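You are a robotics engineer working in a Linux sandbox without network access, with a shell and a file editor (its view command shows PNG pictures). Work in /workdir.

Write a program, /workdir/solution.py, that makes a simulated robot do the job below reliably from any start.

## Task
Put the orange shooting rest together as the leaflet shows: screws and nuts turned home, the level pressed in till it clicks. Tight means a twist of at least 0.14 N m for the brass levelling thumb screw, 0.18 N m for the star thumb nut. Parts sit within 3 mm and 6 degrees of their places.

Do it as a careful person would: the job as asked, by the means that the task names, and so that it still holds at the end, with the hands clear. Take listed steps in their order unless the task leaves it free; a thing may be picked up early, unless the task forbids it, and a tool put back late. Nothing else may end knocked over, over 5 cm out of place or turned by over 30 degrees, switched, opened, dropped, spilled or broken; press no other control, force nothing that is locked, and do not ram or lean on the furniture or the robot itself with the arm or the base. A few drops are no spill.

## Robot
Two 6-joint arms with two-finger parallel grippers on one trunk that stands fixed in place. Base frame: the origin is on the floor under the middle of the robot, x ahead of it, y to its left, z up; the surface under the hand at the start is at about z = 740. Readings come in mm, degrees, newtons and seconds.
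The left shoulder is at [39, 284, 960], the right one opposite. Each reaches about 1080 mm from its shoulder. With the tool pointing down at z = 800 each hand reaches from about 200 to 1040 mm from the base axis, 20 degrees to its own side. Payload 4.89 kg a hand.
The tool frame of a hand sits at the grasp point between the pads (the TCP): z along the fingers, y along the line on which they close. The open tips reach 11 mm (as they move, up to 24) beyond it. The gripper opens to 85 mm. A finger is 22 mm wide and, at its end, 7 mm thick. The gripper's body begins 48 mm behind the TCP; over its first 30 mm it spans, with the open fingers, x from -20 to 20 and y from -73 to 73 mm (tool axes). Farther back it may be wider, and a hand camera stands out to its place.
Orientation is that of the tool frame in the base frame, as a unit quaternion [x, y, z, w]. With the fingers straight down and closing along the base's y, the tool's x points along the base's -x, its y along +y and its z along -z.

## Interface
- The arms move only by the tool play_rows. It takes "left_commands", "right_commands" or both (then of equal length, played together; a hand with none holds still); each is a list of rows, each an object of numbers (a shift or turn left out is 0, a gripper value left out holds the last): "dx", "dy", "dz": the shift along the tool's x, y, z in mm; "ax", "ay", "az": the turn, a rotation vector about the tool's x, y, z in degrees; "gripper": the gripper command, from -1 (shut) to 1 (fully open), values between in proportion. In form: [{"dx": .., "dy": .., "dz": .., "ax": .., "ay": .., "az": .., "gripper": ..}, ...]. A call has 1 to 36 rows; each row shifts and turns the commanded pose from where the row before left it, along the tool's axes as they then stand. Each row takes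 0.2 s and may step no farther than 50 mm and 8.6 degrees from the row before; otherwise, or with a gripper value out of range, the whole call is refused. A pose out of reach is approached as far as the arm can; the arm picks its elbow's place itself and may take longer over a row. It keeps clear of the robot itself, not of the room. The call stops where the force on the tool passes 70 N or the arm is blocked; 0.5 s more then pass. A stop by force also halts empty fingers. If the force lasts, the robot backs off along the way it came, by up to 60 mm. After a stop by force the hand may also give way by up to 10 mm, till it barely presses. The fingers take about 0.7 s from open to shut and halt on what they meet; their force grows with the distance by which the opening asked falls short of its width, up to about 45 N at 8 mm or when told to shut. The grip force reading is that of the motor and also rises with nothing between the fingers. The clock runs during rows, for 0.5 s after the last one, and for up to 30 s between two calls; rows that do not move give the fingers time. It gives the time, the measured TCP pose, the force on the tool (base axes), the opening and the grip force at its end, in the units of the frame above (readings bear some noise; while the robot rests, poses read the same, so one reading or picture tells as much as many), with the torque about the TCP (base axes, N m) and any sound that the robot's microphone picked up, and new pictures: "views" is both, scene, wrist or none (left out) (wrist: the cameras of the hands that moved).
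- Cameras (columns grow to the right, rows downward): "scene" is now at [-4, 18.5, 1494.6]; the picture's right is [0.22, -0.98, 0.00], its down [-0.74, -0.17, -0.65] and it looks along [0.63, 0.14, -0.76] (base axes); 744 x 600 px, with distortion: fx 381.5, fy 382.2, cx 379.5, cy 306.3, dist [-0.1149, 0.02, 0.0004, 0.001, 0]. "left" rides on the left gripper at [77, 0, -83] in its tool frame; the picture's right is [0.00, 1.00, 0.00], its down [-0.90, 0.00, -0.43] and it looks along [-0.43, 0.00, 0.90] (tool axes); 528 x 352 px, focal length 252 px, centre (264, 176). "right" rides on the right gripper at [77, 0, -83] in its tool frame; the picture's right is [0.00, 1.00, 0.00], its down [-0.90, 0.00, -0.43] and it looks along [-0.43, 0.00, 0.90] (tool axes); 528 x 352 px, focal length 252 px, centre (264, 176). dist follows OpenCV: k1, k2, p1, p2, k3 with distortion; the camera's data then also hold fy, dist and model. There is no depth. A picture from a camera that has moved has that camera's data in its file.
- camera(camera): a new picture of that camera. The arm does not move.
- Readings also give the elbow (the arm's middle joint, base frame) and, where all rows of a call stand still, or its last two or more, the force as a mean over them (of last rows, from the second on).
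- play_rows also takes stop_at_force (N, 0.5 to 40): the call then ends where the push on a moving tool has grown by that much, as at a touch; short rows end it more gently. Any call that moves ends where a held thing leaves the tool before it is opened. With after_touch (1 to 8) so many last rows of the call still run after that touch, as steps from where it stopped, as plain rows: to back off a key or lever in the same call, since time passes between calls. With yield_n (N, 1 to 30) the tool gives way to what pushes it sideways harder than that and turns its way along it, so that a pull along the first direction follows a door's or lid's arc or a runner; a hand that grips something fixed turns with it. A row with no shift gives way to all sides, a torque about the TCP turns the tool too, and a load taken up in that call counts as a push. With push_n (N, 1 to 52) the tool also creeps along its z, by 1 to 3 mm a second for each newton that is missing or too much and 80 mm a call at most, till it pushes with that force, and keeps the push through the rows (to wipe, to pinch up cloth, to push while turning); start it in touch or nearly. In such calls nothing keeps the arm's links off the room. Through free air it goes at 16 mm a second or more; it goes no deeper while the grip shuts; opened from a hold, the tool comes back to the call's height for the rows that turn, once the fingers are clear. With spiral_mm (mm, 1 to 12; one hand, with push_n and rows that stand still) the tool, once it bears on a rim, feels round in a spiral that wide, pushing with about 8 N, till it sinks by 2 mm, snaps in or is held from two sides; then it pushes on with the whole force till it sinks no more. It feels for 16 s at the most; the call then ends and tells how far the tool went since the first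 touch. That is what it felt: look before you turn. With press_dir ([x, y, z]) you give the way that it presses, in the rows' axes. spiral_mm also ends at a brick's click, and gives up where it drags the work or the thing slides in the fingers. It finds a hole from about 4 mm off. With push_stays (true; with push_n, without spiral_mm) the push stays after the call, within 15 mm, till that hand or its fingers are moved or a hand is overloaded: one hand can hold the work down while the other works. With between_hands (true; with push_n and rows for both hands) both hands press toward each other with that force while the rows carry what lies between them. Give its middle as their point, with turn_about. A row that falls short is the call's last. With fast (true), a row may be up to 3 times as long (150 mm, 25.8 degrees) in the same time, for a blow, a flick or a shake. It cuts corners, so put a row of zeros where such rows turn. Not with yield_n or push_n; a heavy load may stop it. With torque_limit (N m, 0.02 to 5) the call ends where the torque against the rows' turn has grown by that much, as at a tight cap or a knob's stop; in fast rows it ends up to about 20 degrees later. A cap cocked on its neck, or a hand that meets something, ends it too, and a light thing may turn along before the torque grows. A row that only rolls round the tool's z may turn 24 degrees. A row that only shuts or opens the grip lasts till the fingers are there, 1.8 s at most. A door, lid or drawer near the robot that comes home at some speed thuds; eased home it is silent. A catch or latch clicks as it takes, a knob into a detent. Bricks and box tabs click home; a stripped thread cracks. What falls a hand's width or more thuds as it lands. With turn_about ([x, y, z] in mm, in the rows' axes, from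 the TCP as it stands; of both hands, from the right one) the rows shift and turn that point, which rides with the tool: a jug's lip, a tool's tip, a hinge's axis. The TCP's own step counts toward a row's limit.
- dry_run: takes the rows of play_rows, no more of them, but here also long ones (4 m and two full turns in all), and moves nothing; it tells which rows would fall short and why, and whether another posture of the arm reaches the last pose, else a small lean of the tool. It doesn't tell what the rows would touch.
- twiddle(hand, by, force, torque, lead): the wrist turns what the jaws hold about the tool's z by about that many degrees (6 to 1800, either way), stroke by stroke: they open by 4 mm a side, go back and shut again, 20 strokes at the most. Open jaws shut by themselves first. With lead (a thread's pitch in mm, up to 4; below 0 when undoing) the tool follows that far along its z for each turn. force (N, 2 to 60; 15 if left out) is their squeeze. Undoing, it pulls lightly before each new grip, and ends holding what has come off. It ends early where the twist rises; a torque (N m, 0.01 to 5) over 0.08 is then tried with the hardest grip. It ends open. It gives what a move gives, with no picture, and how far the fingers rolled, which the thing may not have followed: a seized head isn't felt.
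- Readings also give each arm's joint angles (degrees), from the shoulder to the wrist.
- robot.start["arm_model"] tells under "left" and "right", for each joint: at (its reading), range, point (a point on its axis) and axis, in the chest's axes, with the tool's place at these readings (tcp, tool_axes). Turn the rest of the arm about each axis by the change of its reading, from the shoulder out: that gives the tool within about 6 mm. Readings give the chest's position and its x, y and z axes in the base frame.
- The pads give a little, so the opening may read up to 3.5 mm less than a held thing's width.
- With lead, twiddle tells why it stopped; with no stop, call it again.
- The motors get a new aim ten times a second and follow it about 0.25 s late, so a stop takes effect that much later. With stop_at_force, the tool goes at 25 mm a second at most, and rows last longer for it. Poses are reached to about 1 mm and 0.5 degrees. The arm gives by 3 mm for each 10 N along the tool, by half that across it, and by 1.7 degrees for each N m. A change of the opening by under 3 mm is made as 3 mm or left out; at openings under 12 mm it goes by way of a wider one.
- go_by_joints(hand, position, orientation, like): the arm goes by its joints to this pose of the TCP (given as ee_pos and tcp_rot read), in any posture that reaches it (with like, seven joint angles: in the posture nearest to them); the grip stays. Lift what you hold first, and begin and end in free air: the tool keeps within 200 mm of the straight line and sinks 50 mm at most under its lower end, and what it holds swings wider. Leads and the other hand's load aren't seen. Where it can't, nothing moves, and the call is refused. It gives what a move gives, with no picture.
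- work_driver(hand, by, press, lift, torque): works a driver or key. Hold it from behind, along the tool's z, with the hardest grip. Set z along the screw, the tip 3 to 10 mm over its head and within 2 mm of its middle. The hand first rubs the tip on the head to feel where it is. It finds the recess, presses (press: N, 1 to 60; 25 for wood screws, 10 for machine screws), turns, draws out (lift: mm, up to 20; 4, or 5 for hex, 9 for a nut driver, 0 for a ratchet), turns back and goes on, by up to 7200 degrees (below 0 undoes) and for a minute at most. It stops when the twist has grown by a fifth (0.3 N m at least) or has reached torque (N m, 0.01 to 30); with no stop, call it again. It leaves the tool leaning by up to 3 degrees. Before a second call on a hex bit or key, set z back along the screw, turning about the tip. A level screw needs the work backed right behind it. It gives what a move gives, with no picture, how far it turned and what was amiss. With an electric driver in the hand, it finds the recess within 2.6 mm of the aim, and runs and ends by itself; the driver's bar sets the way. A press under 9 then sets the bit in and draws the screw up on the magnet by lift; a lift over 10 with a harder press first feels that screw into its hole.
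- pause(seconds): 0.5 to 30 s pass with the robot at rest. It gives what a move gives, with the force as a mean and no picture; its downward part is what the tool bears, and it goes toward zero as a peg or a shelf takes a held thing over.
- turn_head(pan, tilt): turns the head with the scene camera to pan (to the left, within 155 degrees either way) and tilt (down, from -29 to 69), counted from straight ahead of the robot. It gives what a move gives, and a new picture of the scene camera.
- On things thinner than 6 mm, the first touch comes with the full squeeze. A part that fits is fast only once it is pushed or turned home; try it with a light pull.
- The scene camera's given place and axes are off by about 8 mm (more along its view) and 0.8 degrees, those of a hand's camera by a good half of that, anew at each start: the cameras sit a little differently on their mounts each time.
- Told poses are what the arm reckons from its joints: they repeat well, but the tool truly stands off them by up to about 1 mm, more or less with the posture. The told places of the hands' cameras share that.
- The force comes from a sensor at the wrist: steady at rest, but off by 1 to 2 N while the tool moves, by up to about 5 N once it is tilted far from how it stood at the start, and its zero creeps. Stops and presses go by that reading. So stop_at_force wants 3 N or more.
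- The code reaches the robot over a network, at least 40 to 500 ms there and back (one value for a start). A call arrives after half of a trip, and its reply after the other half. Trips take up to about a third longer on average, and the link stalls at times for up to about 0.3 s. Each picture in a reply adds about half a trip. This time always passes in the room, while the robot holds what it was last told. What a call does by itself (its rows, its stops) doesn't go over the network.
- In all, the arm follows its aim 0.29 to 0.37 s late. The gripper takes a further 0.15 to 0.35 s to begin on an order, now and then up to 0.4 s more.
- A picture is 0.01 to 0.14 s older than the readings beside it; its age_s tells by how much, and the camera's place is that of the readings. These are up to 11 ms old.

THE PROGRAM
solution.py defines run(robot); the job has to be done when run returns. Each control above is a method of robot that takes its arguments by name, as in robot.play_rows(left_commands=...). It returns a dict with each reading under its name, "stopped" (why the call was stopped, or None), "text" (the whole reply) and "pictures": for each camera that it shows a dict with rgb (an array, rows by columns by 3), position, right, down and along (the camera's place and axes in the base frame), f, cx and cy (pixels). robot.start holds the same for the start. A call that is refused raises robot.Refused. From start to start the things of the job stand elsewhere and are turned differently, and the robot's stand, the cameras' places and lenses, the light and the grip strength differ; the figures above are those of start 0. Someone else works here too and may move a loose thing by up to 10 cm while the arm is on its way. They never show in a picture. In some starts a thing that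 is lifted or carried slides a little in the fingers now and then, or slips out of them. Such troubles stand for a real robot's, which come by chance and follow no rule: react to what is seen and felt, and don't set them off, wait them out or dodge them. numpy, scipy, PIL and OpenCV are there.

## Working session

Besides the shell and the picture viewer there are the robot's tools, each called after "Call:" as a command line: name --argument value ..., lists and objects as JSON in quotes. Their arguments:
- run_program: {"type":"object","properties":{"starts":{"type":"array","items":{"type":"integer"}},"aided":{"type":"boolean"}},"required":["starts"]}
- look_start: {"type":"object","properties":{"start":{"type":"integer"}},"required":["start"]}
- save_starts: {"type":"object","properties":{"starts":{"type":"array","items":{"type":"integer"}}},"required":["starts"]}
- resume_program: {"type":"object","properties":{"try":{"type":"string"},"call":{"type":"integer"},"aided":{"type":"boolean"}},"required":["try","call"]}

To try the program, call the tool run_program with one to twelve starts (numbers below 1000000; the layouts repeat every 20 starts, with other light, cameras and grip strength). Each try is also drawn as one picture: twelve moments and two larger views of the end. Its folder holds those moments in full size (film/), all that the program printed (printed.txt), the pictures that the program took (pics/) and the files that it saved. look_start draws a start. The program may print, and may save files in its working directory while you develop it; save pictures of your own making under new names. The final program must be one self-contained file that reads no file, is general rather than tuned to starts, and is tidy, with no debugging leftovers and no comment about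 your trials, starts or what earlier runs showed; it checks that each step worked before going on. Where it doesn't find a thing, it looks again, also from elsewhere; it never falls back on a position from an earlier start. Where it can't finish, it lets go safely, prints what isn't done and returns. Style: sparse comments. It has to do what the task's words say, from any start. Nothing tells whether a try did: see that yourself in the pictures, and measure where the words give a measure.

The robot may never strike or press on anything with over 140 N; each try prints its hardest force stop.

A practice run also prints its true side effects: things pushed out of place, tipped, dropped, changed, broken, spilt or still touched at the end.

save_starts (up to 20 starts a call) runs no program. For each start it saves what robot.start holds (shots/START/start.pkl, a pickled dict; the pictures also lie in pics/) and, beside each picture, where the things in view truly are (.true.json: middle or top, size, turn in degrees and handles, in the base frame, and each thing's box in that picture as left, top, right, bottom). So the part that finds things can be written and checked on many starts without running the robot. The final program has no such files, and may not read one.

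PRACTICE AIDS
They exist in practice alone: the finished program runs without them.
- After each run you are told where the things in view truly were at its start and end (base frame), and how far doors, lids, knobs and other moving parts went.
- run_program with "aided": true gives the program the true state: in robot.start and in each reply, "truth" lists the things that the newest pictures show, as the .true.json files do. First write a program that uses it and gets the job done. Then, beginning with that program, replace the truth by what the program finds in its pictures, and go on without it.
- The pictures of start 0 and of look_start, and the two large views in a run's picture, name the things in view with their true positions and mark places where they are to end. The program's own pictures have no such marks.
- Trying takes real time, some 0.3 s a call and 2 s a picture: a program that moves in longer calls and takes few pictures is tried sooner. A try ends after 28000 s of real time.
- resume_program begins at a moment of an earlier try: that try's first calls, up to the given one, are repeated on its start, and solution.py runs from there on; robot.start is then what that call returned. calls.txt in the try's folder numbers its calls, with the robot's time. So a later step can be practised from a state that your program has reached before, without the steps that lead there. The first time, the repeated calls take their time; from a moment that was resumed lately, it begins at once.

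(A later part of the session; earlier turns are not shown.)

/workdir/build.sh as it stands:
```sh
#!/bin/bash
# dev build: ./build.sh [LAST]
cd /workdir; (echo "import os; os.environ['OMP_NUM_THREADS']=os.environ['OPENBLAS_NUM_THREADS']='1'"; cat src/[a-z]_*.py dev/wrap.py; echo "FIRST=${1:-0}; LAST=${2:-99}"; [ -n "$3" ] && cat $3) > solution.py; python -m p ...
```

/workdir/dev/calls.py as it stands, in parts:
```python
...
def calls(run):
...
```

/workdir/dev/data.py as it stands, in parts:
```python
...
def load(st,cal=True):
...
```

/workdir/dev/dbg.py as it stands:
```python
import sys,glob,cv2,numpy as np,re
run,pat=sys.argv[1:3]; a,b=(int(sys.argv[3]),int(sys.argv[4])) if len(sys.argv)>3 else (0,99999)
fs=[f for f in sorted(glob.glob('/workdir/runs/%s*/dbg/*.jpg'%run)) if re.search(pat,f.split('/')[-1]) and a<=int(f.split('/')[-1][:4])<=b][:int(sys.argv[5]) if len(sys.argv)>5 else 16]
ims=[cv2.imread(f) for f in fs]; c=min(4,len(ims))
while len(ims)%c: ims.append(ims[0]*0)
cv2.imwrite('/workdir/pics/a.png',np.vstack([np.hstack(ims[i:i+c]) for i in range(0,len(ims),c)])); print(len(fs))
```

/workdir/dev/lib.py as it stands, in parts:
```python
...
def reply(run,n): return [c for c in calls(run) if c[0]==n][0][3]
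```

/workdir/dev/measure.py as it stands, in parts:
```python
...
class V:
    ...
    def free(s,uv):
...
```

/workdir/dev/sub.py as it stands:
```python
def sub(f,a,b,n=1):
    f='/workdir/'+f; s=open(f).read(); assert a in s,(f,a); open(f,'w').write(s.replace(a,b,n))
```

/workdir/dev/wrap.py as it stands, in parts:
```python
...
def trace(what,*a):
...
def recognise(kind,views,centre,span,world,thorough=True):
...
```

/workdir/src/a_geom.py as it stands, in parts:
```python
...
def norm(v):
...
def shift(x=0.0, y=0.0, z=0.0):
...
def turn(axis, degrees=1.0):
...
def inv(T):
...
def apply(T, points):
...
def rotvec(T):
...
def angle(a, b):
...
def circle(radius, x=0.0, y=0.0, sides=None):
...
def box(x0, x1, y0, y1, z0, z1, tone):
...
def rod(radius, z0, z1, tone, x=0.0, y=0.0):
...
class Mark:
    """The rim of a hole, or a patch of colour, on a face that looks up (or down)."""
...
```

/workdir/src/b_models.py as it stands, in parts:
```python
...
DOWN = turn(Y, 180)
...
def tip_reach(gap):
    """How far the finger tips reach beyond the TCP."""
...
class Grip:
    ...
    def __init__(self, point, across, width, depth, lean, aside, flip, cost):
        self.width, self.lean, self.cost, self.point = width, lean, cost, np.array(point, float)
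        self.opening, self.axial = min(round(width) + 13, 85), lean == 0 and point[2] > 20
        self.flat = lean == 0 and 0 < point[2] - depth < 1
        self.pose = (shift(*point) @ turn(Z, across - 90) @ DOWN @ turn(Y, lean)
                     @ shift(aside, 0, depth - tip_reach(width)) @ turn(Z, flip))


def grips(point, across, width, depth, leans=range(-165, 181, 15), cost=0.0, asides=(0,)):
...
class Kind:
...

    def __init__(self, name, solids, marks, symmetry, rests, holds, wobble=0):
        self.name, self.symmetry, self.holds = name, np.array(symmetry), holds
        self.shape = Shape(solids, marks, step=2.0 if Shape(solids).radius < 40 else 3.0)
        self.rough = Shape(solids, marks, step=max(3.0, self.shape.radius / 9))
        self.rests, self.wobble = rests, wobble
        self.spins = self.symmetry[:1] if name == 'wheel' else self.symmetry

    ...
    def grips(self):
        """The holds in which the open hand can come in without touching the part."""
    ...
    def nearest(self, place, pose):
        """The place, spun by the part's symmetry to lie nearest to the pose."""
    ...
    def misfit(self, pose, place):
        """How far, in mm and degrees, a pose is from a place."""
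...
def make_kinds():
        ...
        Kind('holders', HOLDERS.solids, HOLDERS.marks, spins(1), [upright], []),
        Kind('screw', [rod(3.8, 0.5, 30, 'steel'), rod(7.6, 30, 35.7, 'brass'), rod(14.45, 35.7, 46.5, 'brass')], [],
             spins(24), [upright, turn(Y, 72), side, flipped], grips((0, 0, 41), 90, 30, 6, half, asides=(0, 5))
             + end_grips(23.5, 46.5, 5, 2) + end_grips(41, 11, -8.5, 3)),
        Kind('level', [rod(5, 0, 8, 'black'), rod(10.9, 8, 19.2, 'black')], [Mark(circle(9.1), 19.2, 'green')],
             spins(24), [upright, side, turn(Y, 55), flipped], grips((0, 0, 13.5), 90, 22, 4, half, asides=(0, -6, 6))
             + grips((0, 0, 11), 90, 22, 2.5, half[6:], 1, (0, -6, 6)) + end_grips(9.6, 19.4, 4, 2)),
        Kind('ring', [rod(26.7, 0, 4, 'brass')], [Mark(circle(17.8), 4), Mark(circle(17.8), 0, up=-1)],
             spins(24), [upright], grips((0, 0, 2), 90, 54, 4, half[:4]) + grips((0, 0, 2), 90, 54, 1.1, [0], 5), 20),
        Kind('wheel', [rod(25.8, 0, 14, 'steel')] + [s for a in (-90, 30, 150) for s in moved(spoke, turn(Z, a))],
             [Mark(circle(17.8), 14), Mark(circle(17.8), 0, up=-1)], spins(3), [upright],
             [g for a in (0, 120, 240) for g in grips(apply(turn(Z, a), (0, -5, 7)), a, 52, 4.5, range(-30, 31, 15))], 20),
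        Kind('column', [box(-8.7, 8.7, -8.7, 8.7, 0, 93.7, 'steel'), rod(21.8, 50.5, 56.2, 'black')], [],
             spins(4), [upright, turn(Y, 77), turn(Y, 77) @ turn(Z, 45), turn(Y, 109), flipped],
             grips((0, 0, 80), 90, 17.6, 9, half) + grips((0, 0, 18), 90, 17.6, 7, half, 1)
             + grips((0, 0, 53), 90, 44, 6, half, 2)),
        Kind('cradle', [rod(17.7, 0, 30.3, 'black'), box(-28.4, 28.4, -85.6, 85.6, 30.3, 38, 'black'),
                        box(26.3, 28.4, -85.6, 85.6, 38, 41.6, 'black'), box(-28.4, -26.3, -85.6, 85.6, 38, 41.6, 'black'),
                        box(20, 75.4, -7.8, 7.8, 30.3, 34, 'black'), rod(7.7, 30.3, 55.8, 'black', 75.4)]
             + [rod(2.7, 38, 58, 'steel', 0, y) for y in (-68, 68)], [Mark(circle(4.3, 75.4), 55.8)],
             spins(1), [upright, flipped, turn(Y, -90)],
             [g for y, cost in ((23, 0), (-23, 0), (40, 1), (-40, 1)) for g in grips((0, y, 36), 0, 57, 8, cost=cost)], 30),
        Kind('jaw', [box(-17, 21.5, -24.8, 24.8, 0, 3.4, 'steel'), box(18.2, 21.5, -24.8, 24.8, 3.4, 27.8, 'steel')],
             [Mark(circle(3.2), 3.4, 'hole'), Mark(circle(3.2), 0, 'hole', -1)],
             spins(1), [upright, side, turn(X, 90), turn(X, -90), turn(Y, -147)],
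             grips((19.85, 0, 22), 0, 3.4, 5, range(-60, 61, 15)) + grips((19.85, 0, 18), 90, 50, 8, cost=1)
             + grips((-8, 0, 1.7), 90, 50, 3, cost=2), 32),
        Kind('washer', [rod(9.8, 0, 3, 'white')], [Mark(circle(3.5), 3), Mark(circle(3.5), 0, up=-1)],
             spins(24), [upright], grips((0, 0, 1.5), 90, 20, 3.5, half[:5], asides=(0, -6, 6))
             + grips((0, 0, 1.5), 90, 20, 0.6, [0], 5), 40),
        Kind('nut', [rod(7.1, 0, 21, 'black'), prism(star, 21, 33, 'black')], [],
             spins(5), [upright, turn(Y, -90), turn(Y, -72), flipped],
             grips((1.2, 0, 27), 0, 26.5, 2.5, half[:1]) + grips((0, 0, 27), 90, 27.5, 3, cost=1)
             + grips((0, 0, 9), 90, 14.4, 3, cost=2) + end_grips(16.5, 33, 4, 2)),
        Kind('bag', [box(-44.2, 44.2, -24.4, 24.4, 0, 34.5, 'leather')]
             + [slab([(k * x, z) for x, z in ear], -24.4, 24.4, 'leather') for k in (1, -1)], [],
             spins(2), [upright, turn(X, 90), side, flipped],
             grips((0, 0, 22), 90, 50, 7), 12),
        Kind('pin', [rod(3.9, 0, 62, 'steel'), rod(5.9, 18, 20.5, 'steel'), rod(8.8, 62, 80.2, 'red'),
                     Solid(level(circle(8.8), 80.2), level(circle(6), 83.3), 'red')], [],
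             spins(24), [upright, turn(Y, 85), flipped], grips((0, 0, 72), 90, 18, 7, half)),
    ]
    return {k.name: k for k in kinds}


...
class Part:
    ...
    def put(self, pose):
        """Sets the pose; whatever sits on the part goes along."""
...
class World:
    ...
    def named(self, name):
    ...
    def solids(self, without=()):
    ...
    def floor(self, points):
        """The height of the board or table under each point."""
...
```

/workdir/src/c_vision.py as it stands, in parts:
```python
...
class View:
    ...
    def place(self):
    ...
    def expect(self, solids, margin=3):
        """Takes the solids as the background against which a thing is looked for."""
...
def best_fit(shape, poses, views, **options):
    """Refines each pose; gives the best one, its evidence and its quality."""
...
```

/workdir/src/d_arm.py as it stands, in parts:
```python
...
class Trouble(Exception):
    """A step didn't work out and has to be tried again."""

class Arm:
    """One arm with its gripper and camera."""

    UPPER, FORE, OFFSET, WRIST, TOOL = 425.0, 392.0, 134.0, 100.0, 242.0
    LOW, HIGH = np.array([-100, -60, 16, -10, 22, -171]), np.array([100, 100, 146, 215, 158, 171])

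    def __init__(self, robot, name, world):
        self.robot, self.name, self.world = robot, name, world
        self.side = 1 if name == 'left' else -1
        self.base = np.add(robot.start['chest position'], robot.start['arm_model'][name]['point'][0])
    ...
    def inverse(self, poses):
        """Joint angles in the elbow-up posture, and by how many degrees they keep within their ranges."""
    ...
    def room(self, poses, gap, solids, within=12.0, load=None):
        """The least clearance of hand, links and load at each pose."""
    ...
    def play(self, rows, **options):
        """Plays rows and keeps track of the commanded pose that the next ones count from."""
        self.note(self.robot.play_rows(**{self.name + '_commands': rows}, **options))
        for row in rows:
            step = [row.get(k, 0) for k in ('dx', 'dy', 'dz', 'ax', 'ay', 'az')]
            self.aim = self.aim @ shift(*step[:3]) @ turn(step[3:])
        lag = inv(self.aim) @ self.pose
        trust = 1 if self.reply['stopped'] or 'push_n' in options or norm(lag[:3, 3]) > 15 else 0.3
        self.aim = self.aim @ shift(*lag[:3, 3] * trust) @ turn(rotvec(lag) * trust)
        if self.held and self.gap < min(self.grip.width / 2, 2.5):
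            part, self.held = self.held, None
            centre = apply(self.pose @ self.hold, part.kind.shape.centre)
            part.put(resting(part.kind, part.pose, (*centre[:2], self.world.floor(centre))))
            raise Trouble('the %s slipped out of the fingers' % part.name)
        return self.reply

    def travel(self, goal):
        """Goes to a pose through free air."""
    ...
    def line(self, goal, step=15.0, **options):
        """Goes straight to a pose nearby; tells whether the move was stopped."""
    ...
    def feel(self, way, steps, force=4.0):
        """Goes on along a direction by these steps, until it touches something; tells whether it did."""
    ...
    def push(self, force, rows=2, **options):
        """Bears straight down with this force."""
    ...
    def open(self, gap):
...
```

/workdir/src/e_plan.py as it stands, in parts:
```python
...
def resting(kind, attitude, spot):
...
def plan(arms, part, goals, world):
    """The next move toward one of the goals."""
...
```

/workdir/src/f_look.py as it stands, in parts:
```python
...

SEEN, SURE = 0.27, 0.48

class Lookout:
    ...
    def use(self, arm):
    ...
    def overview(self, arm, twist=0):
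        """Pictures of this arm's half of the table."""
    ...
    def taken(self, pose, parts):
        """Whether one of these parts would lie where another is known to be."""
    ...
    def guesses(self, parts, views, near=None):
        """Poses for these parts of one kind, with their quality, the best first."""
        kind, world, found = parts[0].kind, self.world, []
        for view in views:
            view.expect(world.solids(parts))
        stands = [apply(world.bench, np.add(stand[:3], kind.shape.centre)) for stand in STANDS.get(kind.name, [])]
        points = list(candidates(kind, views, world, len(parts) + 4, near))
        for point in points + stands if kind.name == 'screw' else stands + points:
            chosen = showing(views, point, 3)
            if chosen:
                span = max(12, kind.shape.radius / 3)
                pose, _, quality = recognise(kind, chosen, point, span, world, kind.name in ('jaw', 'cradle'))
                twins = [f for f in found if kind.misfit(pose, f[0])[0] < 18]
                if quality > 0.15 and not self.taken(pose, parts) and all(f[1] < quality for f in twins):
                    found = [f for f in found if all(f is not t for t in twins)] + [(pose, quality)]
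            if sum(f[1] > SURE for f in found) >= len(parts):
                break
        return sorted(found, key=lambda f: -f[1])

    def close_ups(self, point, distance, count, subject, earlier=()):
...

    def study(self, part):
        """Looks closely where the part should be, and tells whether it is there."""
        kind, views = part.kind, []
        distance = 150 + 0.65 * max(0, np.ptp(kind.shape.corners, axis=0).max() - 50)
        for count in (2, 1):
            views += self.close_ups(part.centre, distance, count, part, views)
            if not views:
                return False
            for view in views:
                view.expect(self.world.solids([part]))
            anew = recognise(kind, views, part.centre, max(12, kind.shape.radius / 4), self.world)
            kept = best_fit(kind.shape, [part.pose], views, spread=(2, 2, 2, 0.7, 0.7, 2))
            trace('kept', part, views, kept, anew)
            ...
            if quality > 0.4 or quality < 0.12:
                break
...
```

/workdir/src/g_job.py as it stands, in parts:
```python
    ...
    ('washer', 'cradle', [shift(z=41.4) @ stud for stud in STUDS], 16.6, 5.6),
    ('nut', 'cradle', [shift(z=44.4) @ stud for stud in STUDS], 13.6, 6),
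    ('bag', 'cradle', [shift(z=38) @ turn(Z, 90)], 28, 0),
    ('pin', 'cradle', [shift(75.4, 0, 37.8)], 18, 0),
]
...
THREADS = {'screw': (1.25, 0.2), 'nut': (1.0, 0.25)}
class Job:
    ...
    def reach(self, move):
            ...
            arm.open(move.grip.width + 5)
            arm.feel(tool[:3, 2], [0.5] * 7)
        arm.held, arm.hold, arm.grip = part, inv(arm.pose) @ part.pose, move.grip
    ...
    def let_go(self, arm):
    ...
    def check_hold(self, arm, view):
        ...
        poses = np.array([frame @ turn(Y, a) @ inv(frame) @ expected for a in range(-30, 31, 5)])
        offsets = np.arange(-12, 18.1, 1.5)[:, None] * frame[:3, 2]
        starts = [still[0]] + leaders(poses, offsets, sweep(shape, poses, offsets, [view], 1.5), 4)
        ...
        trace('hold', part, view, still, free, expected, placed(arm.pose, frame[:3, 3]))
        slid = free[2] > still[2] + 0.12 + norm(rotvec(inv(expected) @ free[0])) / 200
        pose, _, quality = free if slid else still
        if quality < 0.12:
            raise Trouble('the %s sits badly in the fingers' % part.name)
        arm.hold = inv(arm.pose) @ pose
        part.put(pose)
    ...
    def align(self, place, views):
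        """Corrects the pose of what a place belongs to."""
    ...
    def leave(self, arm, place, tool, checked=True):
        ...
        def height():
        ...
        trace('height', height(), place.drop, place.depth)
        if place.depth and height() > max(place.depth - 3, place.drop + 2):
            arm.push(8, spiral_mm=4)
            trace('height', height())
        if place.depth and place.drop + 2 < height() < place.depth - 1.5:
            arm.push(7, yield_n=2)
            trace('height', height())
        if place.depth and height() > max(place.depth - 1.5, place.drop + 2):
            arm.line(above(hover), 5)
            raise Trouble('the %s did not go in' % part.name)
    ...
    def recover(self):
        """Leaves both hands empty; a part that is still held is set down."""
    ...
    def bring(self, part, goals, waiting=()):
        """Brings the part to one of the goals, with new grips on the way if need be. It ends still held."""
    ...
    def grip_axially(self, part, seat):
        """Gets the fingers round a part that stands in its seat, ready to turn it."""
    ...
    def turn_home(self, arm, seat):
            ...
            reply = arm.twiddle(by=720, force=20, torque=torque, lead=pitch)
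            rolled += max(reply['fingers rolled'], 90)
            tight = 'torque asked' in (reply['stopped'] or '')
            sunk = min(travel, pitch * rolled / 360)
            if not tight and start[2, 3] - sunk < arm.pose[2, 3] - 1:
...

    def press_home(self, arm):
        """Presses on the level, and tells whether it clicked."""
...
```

```bash
cd /workdir/dev && grep -h "MOVE screw" ../runs/018*/log.txt | cut -c1-170; python - <<'E'
from calls import calls
import numpy as np
for run,a,b in (('018_start2',317,331),('018_start2',351,366),('018_start6',398,405)):
  for n,name,k,r,st in calls(run):
    if a<=n<=b and name!='camera':
        h='left' if 'left_commands' in k or k.get('hand')=='left' else 'right'
        p=np.array(r[h+'_ee_pos']); T=r['truth']
        t=min([t for t in T if 'nut' in t['name']],key=lambda t:np.linalg.norm(t['centre']-p)); c=[t for t in T if 'cradle' in t['name']][0]
        print(n,name[:4],p,t['centre'],t['yaw'],t['tilt'],'cradle',c['centre'],c['tilt'],c['yaw'],r[h+'_finger_gap'],r[h+'_wrist_torque'][2],(r['stopped'] or '')[:200] if name=='twiddle' else '')
E
python dbg.py 018_start6 'nut' 380 400 8
```

```text
317 play [776.1 187.5 956.5] [775.0, 187.0, 923.0] 74.0 1 cradle [803.0, 121.0, 869.0] 0 -90.0 28.1 0.05 
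319 play [776.1 188.5 952. ] [775.0, 188.0, 919.0] 74.0 1 cradle [803.0, 121.0, 869.0] 0 -90.0 28.1 0.06 
320 play [776.2 189.5 951.9] [775.0, 189.0, 919.0] 74.0 1 cradle [803.0, 121.0, 869.0] 0 -90.0 28.1 0.05 
321 play [776.1 188.7 940.9] [775.0, 188.0, 908.0] 74.0 1 cradle [803.0, 121.0, 869.0] 1 -89.0 28.1 0.03 
322 twid [776.  187.7 941.1] [776.0, 187.0, 905.0] 75.0 0 cradle [803.0, 119.0, 869.0] 0 -90.0 41.5 0.04 
323 play [776.4 188.7 938.2] [776.0, 187.0, 905.0] 75.0 0 cradle [803.0, 119.0, 869.0] 0 -90.0 41.5 0.04 
324 twid [776.3 187.2 939.7] [776.0, 187.0, 903.0] 74.0 0 cradle [803.0, 119.0, 869.0] 0 -90.0 41.5 0.03 
325 play [776.3 188.5 937.6] [776.0, 187.0, 903.0] 74.0 0 cradle [803.0, 119.0, 869.0] 0 -90.0 41.5 0.04 
326 twid [776.7 187.3 937.8] [776.0, 188.0, 901.0] 74.0 0 cradle [802.0, 119.0, 869.0] 0 -91.0 42.0 0.02 
327 play [776.5 188.5 935.9] [776.0, 188.0, 901.0] 74.0 0 cradle [802.0, 119.0, 869.0] 0 -91.0 42.0 0.02 
328 twid [776.7 188.3 936. ] [776.0, 188.0, 901.0] 50.0 0 cradle [803.0, 120.0, 869.0] 0 -90.0 42.0 0.04 the twist at the wrist rose to the torque asked for
329 play [776.7 188.3 936. ] [776.0, 188.0, 901.0] 50.0 0 cradle [803.0, 120.0, 869.0] 0 -90.0 38.9 0.04 
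330 play [776.9 187.1 981.3] [776.0, 188.0, 901.0] 50.0 0 cradle [803.0, 120.0, 869.0] 0 -90.0 38.9 0.03 
331 play [794.  182.9 968. ] [776.0, 188.0, 901.0] 50.0 0 cradle [803.0, 120.0, 869.0] 0 -90.0 38.9 0.04 
351 play [776.3  53.8 955.5] [775.0, 54.0, 922.0] 37.0 2 cradle [803.0, 120.0, 869.0] 0 -90.0 28.8 0.03 
353 play [776.3  52.1 950.4] [776.0, 52.0, 917.0] 37.0 2 cradle [803.0, 120.0, 869.0] 0 -90.0 28.8 0.05 
354 play [776.8  52.3 951.3] [776.0, 52.0, 918.0] 37.0 1 cradle [803.0, 120.0, 869.0] 0 -90.0 28.8 0.04 
355 play [776.4  53.  951.3] [776.0, 52.0, 917.0] 37.0 1 cradle [803.0, 120.0, 869.0] 0 -90.0 28.8 0.05 
356 play [776.2  52.8 941.2] [776.0, 52.0, 908.0] 37.0 1 cradle [803.0, 120.0, 869.0] 1 -90.0 28.8 0.07 
357 twid [775.6  53.2 941.2] [774.0, 52.0, 905.0] 38.0 0 cradle [803.0, 120.0, 869.0] 0 -91.0 42.0 0.03 
358 play [775.5  53.  938.9] [774.0, 52.0, 905.0] 38.0 0 cradle [803.0, 120.0, 869.0] 0 -91.0 42.0 0.04 
359 twid [775.1  53.3 941.2] [774.0, 52.0, 903.0] 37.0 0 cradle [803.0, 120.0, 869.0] 0 -91.0 42.0 0.04 
360 play [776.1  53.2 937.2] [774.0, 52.0, 903.0] 37.0 0 cradle [803.0, 120.0, 869.0] 0 -91.0 42.0 0.06 
361 twid [774.   53.7 938. ] [774.0, 53.0, 901.0] 36.0 0 cradle [803.0, 120.0, 869.0] 0 -91.0 42.0 0.05 
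362 play [776.3  52.9 934.8] [774.0, 53.0, 901.0] 36.0 0 cradle [803.0, 120.0, 869.0] 0 -91.0 42.0 0.06 
363 twid [775.7  52.8 936. ] [774.0, 52.0, 901.0] 14.0 0 cradle [802.0, 120.0, 869.0] 0 -90.0 42.5 0.02 the twist at the wrist rose to the torque asked for
364 play [775.7  52.8 936. ] [774.0, 52.0, 901.0] 14.0 0 cradle [802.0, 120.0, 869.0] 0 -90.0 39.1 0.02 
365 play [775.5  54.9 980.7] [774.0, 52.0, 901.0] 14.0 0 cradle [802.0, 120.0, 869.0] 0 -90.0 39.1 0.04 
366 play [794.6  46.  967.3] [774.0, 52.0, 901.0] 14.0 0 cradle [802.0, 120.0, 869.0] 0 -90.0 39.1 0.04 
398 play [625.9   5.6 956.5] [625.0, 5.0, 924.0] 106.0 2 cradle [653.0, 70.0, 869.0] 0 -90.0 27.9 0.0 
400 play [625.8   4.6 951.6] [625.0, 4.0, 919.0] 106.0 1 cradle [653.0, 70.0, 869.0] 0 -90.0 27.9 0.02 
401 play [625.6   4.5 951.3] [625.0, 4.0, 919.0] 106.0 2 cradle [653.0, 70.0, 869.0] 0 -90.0 27.9 0.02 
402 play [625.8   4.4 944.8] [625.0, 4.0, 913.0] 106.0 2 cradle [653.0, 69.0, 869.0] 2 -90.0 27.9 0.02 
403 play [625.6   4.3 944.5] [625.0, 3.0, 912.0] 106.0 2 cradle [653.0, 69.0, 869.0] 2 -90.0 27.9 0.01 
404 twid [626.3   4.  940.8] [626.0, 51.0, 894.0] 31.0 180 cradle [653.0, 69.0, 869.0] 0 -90.0 0.0 0.02 the grip shut on nothing
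405 twid [626.3   4.  940.8] [626.0, 51.0, 894.0] 31.0 180 cradle [653.0, 69.0, 869.0] 0 -90.0 0.0 0.02 the jaws are shut, and hold nothing
5
```

View /workdir/pics/a.png

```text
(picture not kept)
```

```bash
cd /workdir/dev && python - <<'E'
from sub import sub
import re
M='src/b_models.py'; G='src/g_job.py'; F='src/f_look.py'; D='src/d_arm.py'
sub(M,"grips((1.2, 0, 27), 0, 26.5, 2.5, half[:1]) + grips((0, 0, 27), 90, 27.5, 3, cost=1)","grips((0, 0, 27), 0, 28, 3.5, half[:1]) + grips((0, 0, 27), 90, 28, 3, cost=1)")
sub(M,"0 < point[2] - depth < 1","0 < point[2] - depth < 2.1")
sub(M,"grips((0, 0, 2), 90, 54, 1.1, [0], 5), 20)","grips((0, 0, 2), 90, 54, 0, [0], 5))")
sub(M,"grips((0, 0, 1.5), 90, 20, 0.6, [0], 5), 40)","grips((0, 0, 1.5), 90, 20, -0.5, [0], 5), 42)")
sub(M,"holds, wobble=0):","holds, wobble=28):")
sub(M,"range(-30, 31, 15))], 20),","range(-30, 31, 15))]),")
sub(M,"cost=cost)], 30),","cost=cost)]),")
sub(M,"cost=2), 32),","cost=2)),")
sub(M,"90, 50, 7), 12),","90, 50, 7), 14),")
sub(M,"box(20, 75.4, -7.8, 7.8, 30.3, 34, 'black'), rod(7.7, 30.3, 55.8, 'black', 75.4)]","box(20, 75.8, -7.8, 7.8, 30.3, 34, 'black'), rod(7.7, 30.3, 55.8, 'black', 75.8)]")
sub(M,"Mark(circle(4.3, 75.4), 55.8)","Mark(circle(4.3, 75.8), 55.8)")
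sub(G,"[shift(75.4, 0, 37.8)], 18, 0)","[shift(75.8, 0, 36.7)], 19, 0)")
sub(G,"13.6, 6)","13.6, 5.5)")
sub(G,"arm.feel(tool[:3, 2], [0.5] * 7)","arm.feel(tool[:3, 2], [0.5] * 9)")
sub(G,"offsets = np.arange(-12, 18.1, 1.5)[:, None] * frame[:3, 2]","offsets = np.arange(-12 * (frame is across), 18.1, 1.5)[:, None] * frame[:3, 2]")
sub(G,'''        slid = free[2] > still[2] + 0.12 + norm(rotvec(inv(expected) @ free[0])) / 200
        pose, _, quality = free if slid else still
        if quality < 0.12:
            raise Trouble('the %s sits badly in the fingers' % part.name)
''','''        distance, turned = part.kind.misfit(free[0], still[0])
        slid = (distance > 1.5 or turned > 6) and free[2] > max(still[2] + 0.12 + turned / 200, 0.25)
        pose = free[0] if slid else still[0]
''')
sub(G,'''        if place.depth and height() > max(place.depth - 3, place.drop + 2):
            arm.push(8, spiral_mm=4)
            trace('height', height())
        if place.depth and place.drop + 2 < height() < place.depth - 1.5:
            arm.push(7, yield_n=2)
            trace('height', height())
        if place.depth and height() > max(place.depth - 1.5, place.drop + 2):
''','''        rim = max(place.depth - 7, place.drop + 2.5) if place.depth else np.inf
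        if height() > rim:
            arm.push(8, spiral_mm=4)
            trace('height', height())
        if place.depth and place.drop + 2.5 < height() < rim:
            arm.push(7, 8, yield_n=2)
            trace('height', height())
        if height() > rim:
''')
sub(G,'''            rolled += max(reply['fingers rolled'], 90)
''','''            if arm.gap < arm.grip.width - 5:
                arm.lose()
            rolled += max(reply['fingers rolled'], 240)
''')
sub(G,"sunk = min(travel, pitch * rolled / 360)","sunk = min(travel, pitch * rolled / 360)")
sub(D,'''            part, self.held = self.held, None
            centre = apply(self.pose @ self.hold, part.kind.shape.centre)
            part.put(resting(part.kind, part.pose, (*centre[:2], self.world.floor(centre))))
            raise Trouble('the %s slipped out of the fingers' % part.name)
        return self.reply
''','''            self.lose()
        return self.reply

    def lose(self):
        """Takes note that the held part is gone; it is first looked for right below."""
        part, self.held = self.held, None
        centre = apply(self.pose @ self.hold, part.kind.shape.centre)
        part.put(resting(part.kind, self.pose @ self.hold, (*centre[:2], self.world.floor(centre))))
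        raise Trouble('the %s slipped out of the fingers' % part.name)
''')
s=open('/workdir/'+F).read()
i=s.index('    def study(self, part):')
s=s[:i]+'''    def study(self, part, guess):
        """Looks closely where the part may be. Gives the quality of the best fit there, its pose and the views."""
        part.put(guess)
        kind, views = part.kind, []
        distance = 150 + 0.65 * max(0, np.ptp(kind.shape.corners, axis=0).max() - 50)
        for count in (2, 1):
            views += self.close_ups(part.centre, distance, count, part, views)
            if not views:
                return 0, guess, views
            for view in views:
                view.expect(self.world.solids([part]))
            anew = recognise(kind, views, part.centre, max(12, kind.shape.radius / 4), self.world)
            kept = best_fit(kind.shape, [guess], views, spread=(2, 2, 2, 0.7, 0.7, 2))
            trace('kept', part, views, kept, anew)
            pose, _, quality = kept if kept[1] > anew[1] - 0.06 * abs(anew[1]) else anew
            if not 0.08 < quality < LIKELY:
                break
        return 0 if self.taken(pose, [part]) else quality, pose, views

    def leads(self, part, wide):
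        """Lists of poses where the part may be: where it was, around there, then anywhere on the table."""
        last = None if part.pose is None else part.centre
        yield [] if last is None else [part.pose]
        for twist in (None, 0, 70, -70):
            part.put(None)
            near = None
            if twist is not None:
                views = [v for arm in self.arms for v in self.overview(arm, twist)]
            elif wide or last is None:
                views = wide
            else:
                near, views = last, self.close_ups(last, 300, 3, part)
            yield [pose for pose, _ in self.guesses([part], views, near)[:3]] if views else []

    def find(self, part, wide=(), unmoved=SEEN):
        """Gets a close look at the part. The longer the search, the less sure a fit has to be."""
        last, best = part.pose, (0, None, [])
        for guesses, needed in zip(self.leads(part, wide), (LIKELY, 0.37, 0.32, SEEN, SEEN)):
            for guess in guesses:
                best = max(best, self.study(part, guess), key=lambda fit: fit[0])
                if guess is last and best[0] > 0 and part.kind.misfit(best[1], last)[0] < 4:
                    needed = unmoved
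                if best[0] >= LIKELY:
                    break
            if best[0] >= needed:
                part.put(best[1])
                part.views = best[2]
                return
        part.put(None)
        raise Lost('the %s is nowhere to be seen' % part.name)
'''
open('/workdir/'+F,'w').write(s)
sub(F,"SEEN, SURE = 0.27, 0.48","SEEN, LIKELY, SURE = 0.27, 0.42, 0.48")
sub(F,'''        for point in points + stands if kind.name == 'screw' else stands + points:
''','''        points = points + stands if kind.name == 'screw' else stands + points
        cradle = world.named('cradle')[0]
        if cradle.fast and not world.named('bag')[0].fast:
            points += [apply(cradle.pose, (x, y, 50)) for x in (-11, 11) for y in range(-66, 67, 22)]
        for point in points:
''')
sub(D,'''class Arm:
''','''class Lost(Trouble):
    """A search of the whole table didn't turn up a part."""


class Arm:
''')
s=open('/workdir/'+G).read()
i=s.index('    def press_home(self, arm):')
s=s[:i]+'''    def clicked(self):
        return any('snap' in sound or 'click' in sound for arm in self.arms for sound in arm.sounds)

    def press_home(self, arm):
        for force in (35, 50):
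            if not self.clicked():
                arm.push(force, 10)

    def poke_home(self, part):
        """Presses on a part that stands in its seat with the tips of the shut fingers."""
        top = shift(*part.centre[:2], apply(part.pose, part.kind.shape.corners)[:, 2].max() + tip_reach(0) + 8)
        tools = np.array([top @ turn(Z, yaw) @ DOWN @ turn(Y, lean) for lean in (0, 15, -15) for yaw in range(0, 360, 30)])
        for arm in sorted(self.arms, key=lambda a: -a.busy):
            good = (arm.inverse(tools)[1] > 3) & (arm.room(shift(z=-12) @ tools, 0, self.world.solids([part])) > 3)
            if good.any():
                self.lookout.use(arm).open(0)
                arm.travel(tools[good][0])
                arm.feel(-Z, [0.7] * 25)
                self.press_home(arm)
                arm.line(shift(z=20) @ arm.aim, 5)
                break
        part.views = []

    def sits(self, part, seat, slack=0.0, unmoved=SEEN):
        """Whether the part is seen to sit in its seat, or no more than `slack` above it."""
        if not part.views:
            self.lookout.find(part, unmoved=unmoved)
            if norm(part.pose[:3, 3] - seat.pose[:3, 3]) < 30:
                self.align(seat, part.views)
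                for view in part.views:
                    view.expect(self.world.solids([part]))
                trace('seated', part, seat)
        raised = shift(z=np.clip(part.pose[2, 3] - seat.pose[2, 3], -3, slack)) @ seat.pose
        distance, turned = part.kind.misfit(part.pose, raised)
        if part.name == 'nut':
            turned = angle(part.pose[:3, 2], raised[:3, 2])
        return distance < 2.9 and turned < (9 if slack or part.name in ('nut', 'washer') else 5.5)

    def choose(self, name, seat):
        """The loose part of this kind that is easiest to bring to the seat."""
        def effort(part):
            if part.pose is None:
                return np.inf
            if norm(part.pose[:3, 3] - seat.pose[:3, 3]) < 30:
                return 0
            try:
                return plan(self.arms, part, [seat], self.world).total
            except Trouble:
                return 1000

        loose = [p for p in self.world.named(name) if not p.fast]
        return min(loose, key=effort) if len(loose) > 1 else loose[0]

    def attempt(self, part, seat):
        """Tries once to get the part into its seat and fast there; tells whether it is."""
        threaded, clicks, tight = part.name in THREADS, part.name == 'level', False
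        if not self.sits(part, seat, seat.drop + 2 if threaded or clicks else 0):
            arm = self.bring(part, [seat])
            if clicks:
                self.press_home(arm)
            if threaded and arm.grip.axial:
                tight = self.turn_home(arm, seat)
            else:
                self.let_go(arm)
        elif threaded:
            tight = self.turn_home(self.grip_axially(part, seat), seat)
        elif clicks and not self.clicked():
            self.poke_home(part)
        done = tight if threaded else self.clicked() or not clicks
        return done and self.sits(part, seat, unmoved=0.15)

    def fit(self, name, seat):
        """Does one step of the leaflet."""
        for arm in self.arms:
            arm.sounds, arm.failures = [], []
        patience = 12
        while patience > 0:
            patience -= 1
            try:
                part = self.choose(name, seat)
                if self.attempt(part, seat):
                    part.put(part.kind.nearest(part.pose, seat.pose))
                    part.fast = True
                    seat.parent.riders.append(part)
                    return
            except Trouble as trouble:
                trace('trouble', trouble)
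                patience -= 5 * isinstance(trouble, Lost)
                self.recover()
                for other in self.world.parts:
                    other.views = []
        raise Trouble('the %s would not go into its place' % name)
'''
open('/workdir/'+G,'w').write(s)
E
cd /workdir; grep -n "def nearest" -A6 src/b_models.py | head -8; ./build.sh
```

```text
149:    def nearest(self, place, pose):
150-        """The place, spun by the part's symmetry to lie nearest to the pose."""
151-        if len(self.symmetry) == 24:
152-            return placed(swing(pose[:3, 2], place[:3, 2]) @ pose, place[:3, 3])
153-        return max(place @ self.symmetry, key=lambda T: np.sum(T[:3, :3] * pose[:3, :3]))
154-
155-    def misfit(self, pose, place):
built
```

```bash
cd /workdir/dev && cat p1.py data.py; python -c "
import pickle; f=pickle.load(open('fits.pkl','rb')); print(type(f), list(f)[:30] if isinstance(f,dict) else len(f))"; python - <<'E'
import json
for s in (5,9,14):
    T=json.load(open('/workdir/shots/%d/pics/000_scene.true.json'%s)) if 0 else None
import glob; print(glob.glob('/workdir/shots/5/*')+glob.glob('/workdir/shots/5/pics/*'))
E
```

```text
from data import *
exec(''.join(open('/workdir/src/%s.py'%n).read() for n in('d_arm','e_plan')))
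fits=pickle.load(open('fits.pkl','rb'))
class R: pass
for k in KINDS.values(): print(k.name,len(k.grips),'/',len(k.holds),end='; ')
print()
for st in map(int,sys.argv[1:]):
    r=R(); r.start=pickle.load(open('../shots/%d/start.pkl'%st,'rb'))
    W=World(); W.set_bench(pickle.load(open('cal.pkl','rb'))[st]['left'][1]); B=W.bench
    arms=[Arm(r,n,W) for n in('left','right')]
    for p in W.parts:
        for (s,key),T in list(fits.items()):
            if s==st and kind_of(key[0])==p.name: p.put(T); del fits[s,key]; break
        if p.pose is None: p.put(B@shift(*STANDS[p.name][sum(q.pose is not None and q.name==p.name for q in W.parts)]))
    C=B@shift(z=87)
    seats=[B@shift(x,y,4) for x,y in FEET]+[B@shift(-75,0,38),B@shift(z=57),B@shift(z=60),B@shift(z=23.5),C]
    seats+=[C@shift(0,68*k,38)@turn(Z,-90*k) for k in(1,-1)]+[C@shift(0,68*k,47) for k in(1,-1)]+[C@shift(0,68*k,44.4) for k in(1,-1)]+[C@shift(z=38)@turn(Z,90),C@shift(75.4,0,37.8)]
    for p,goal in zip(W.parts,seats):
        if os.environ.get('K',p.name)!=p.name: p.put(goal); p.seat=True; continue
        t=time.time(); line='%d %-7s'%(st,p.name); turning=p.name in('screw','nut')
        for i in range(4):
            try: a,g,t0,t1,pl=plan(arms,p,[goal],W,np.array([g.lean==0 and g.point[2]>20 for g in p.kind.grips]) if turning else None,turning)
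            except Trouble as e:
                line+=str(e)
                for pose in p.pose,goal:
                    for a in arms:
                        c,_=grip_costs(a,p,pose,W); line+='\n   '+str((a.name,(inv(B)@pose)[:3,2:].T.round(1).tolist(),[(g.lean,g.cost,float(round(x,1))) for g,x in zip(p.kind.grips,c) if x<99]))
                break
            line+=' | %s w%.0f lean %d tilt %.0f>%.0f'%(a.name[0],g.width,g.lean,angle(t0[:3,2],-Z),angle(t1[:3,2],-Z))
            bl=[q.name for q in W.parts if q is not p and not q.seat and min(hand_room(a,t0[None],g,40,False,q.solids),hand_room(a,t1[None],g,40,turning and pl is goal,q.solids))<2]
            if bl: line+=' BLOCK '+str(bl)
            p.put(pl)
            if pl is goal: break
            line+=' at %s'%(inv(B)@pl)[:3,3].round()
        p.put(goal); p.seat=True
        print(line,'%.1fs'%(time.time()-t))
import os; os.environ['OMP_NUM_THREADS']=os.environ['OPENBLAS_NUM_THREADS']='1'
import pickle,glob,time,sys
exec(''.join(open('/workdir/src/%s.py'%n).read() for n in('a_geom','b_models','c_vision')))
cv2.setNumThreads(1); np.set_printoptions(precision=2,suppress=True,linewidth=170)
STARTS=[0,1,4,5,6,7,9,10,14,15,17,18]
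NAME=dict(screw='levelling',level='spirit',ring='ring',wheel='wheel',column='column',cradle='cradle',jaw='jaw',washer='washer',nut=' nut',bag='bag',pin='pin')
def kind_of(n): return ([k for k,w in NAME.items() if w in n]+['other'])[0]
class A:
    def __init__(s,n): s.name=n; s.mount=np.eye(4); s.bias=np.zeros(3)
def load(st,cal=True):
    d=pickle.load(open(glob.glob('/workdir/runs/00[89]_start%d/data.pkl'%st)[0],'rb'))
    arms={n:A(n) for n in('left','right')}; W=World(); W.set_bench(d['bench'])
    if cal:
        c=pickle.load(open('/workdir/dev/cal.pkl','rb'))[st]
        for n in arms: arms[n].mount=c[n][0]; arms[n].bench=c[n][1]; arms[n].bias=c[n][3]; arms[n].grey=np.log((np.exp(c[n][2])-1)/255+.01)
        W.set_bench(c['left'][1])
    vs=[]
    for v in d['views']:
        if v['tag']=='scene': continue
        a=arms[v['arm']]; a.pose=v['pose']; a.gap=v['gap']
        w=View(v['pic'],a); w.tag=v['tag']; w.rgb=v['pic']['rgb']; vs.append(w)
    return d,W,arms,vs
def overlay(v,items,k=2,box=None,centre=None):
    im=cv2.resize((255*(v.rgb[:,:,::-1]/255.)**.8).astype(np.uint8),None,fx=k,fy=k,interpolation=cv2.INTER_CUBIC)
    for sh,T in items:
        P,uv=v.outline(sh,T)[:2]
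        for p,s in zip((uv+.5)*k-.5,v.sees(P)):
            if 0<p[0]<im.shape[1] and 0<p[1]<im.shape[0]: cv2.circle(im,(int(round(p[0])),int(round(p[1]))),1,(0,255,0) if s else (255,0,255),-1)
    if box: im=cv2.getRectSubPix(im,box,tuple(map(float,v.project(np.array(centre,float))[0]*k)))
    return np.ascontiguousarray(im[::-1,::-1])
def sheet(ims,cols,out='/workdir/pics/a.png'):
    ims=list(ims)
    while len(ims)%cols: ims.append(ims[0]*0)
    cv2.imwrite(out,np.vstack([np.hstack(ims[i:i+cols]) for i in range(0,len(ims),cols)]))
<class 'dict'> [(7, ('square column', (830.0, 182.0, 799.0))), (7, ('black bag cradle', (824.0, -305.0, 775.0))), (7, ('steel side jaw', (656.0, -155.0, 766.0))), (7, ('steel side jaw', (581.0, -250.0, 762.0))), (7, ('leather sand bag', (793.0, -158.0, 780.0))), (7, ('brass levelling thumb screw', (560.0, 355.0, 751.0))), (7, ('brass levelling thumb screw', (539.0, 416.0, 751.0))), (7, ('brass levelling thumb screw', (595.0, -53.0, 767.0))), (7, ('round spirit level', (538.0, -25.0, 749.0))), (7, ('star thumb nut', (541.0, 92.0, 756.0))), (7, ('star thumb nut', (538.0, 168.0, 756.0))), (5, ('brass thrust ring', (680.0, 335.0, 764.0))), (5, ('height wheel', (690.0, 455.0, 767.0))), (5, ('square column', (830.0, 262.0, 772.0))), (5, ('black bag cradle', (806.0, -209.0, 782.0))), (5, ('red tipped stop pin', (810.0, 465.0, 798.0))), (5, ('steel side jaw', (537.0, -195.0, 764.0))), (5, ('white nylon washer', (645.0, -265.0, 765.0))), (5, ('steel side jaw', (497.0, -136.0, 754.0))), (5, ('white nylon washer', (590.0, -265.0, 765.0))), (5, ('leather sand bag', (775.0, -60.0, 780.0))), (5, ('brass levelling thumb screw', (503.0, 495.0, 751.0))), (5, ('brass levelling thumb screw', (497.0, 166.0, 751.0))), (5, ('brass levelling thumb screw', (502.0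, 285.0, 755.0))), (5, ('round spirit level', (509.0, 188.0, 749.0))), (5, ('star thumb nut', (529.0, 389.0, 756.0))), (5, ('star thumb nut', (480.0, -55.0, 756.0))), (0, ('square column', (744.0, 309.0, 803.0))), (0, ('black bag cradle', (734.0, -224.0, 779.0))), (0, ('steel side jaw', (464.0, -57.0, 759.0)))]
['/workdir/shots/5/start.pkl', '/workdir/shots/5/pics', '/workdir/shots/5/pics/000_scene.png', '/workdir/shots/5/pics/000_left.json', '/workdir/shots/5/pics/000_left.png', '/workdir/shots/5/pics/000_scene.json', '/workdir/shots/5/pics/000_scene.true.json', '/workdir/shots/5/pics/000_right.true.json', '/workdir/shots/5/pics/000_right.png', '/workdir/shots/5/pics/000_left.true.json', '/workdir/shots/5/pics/000_right.json']
```

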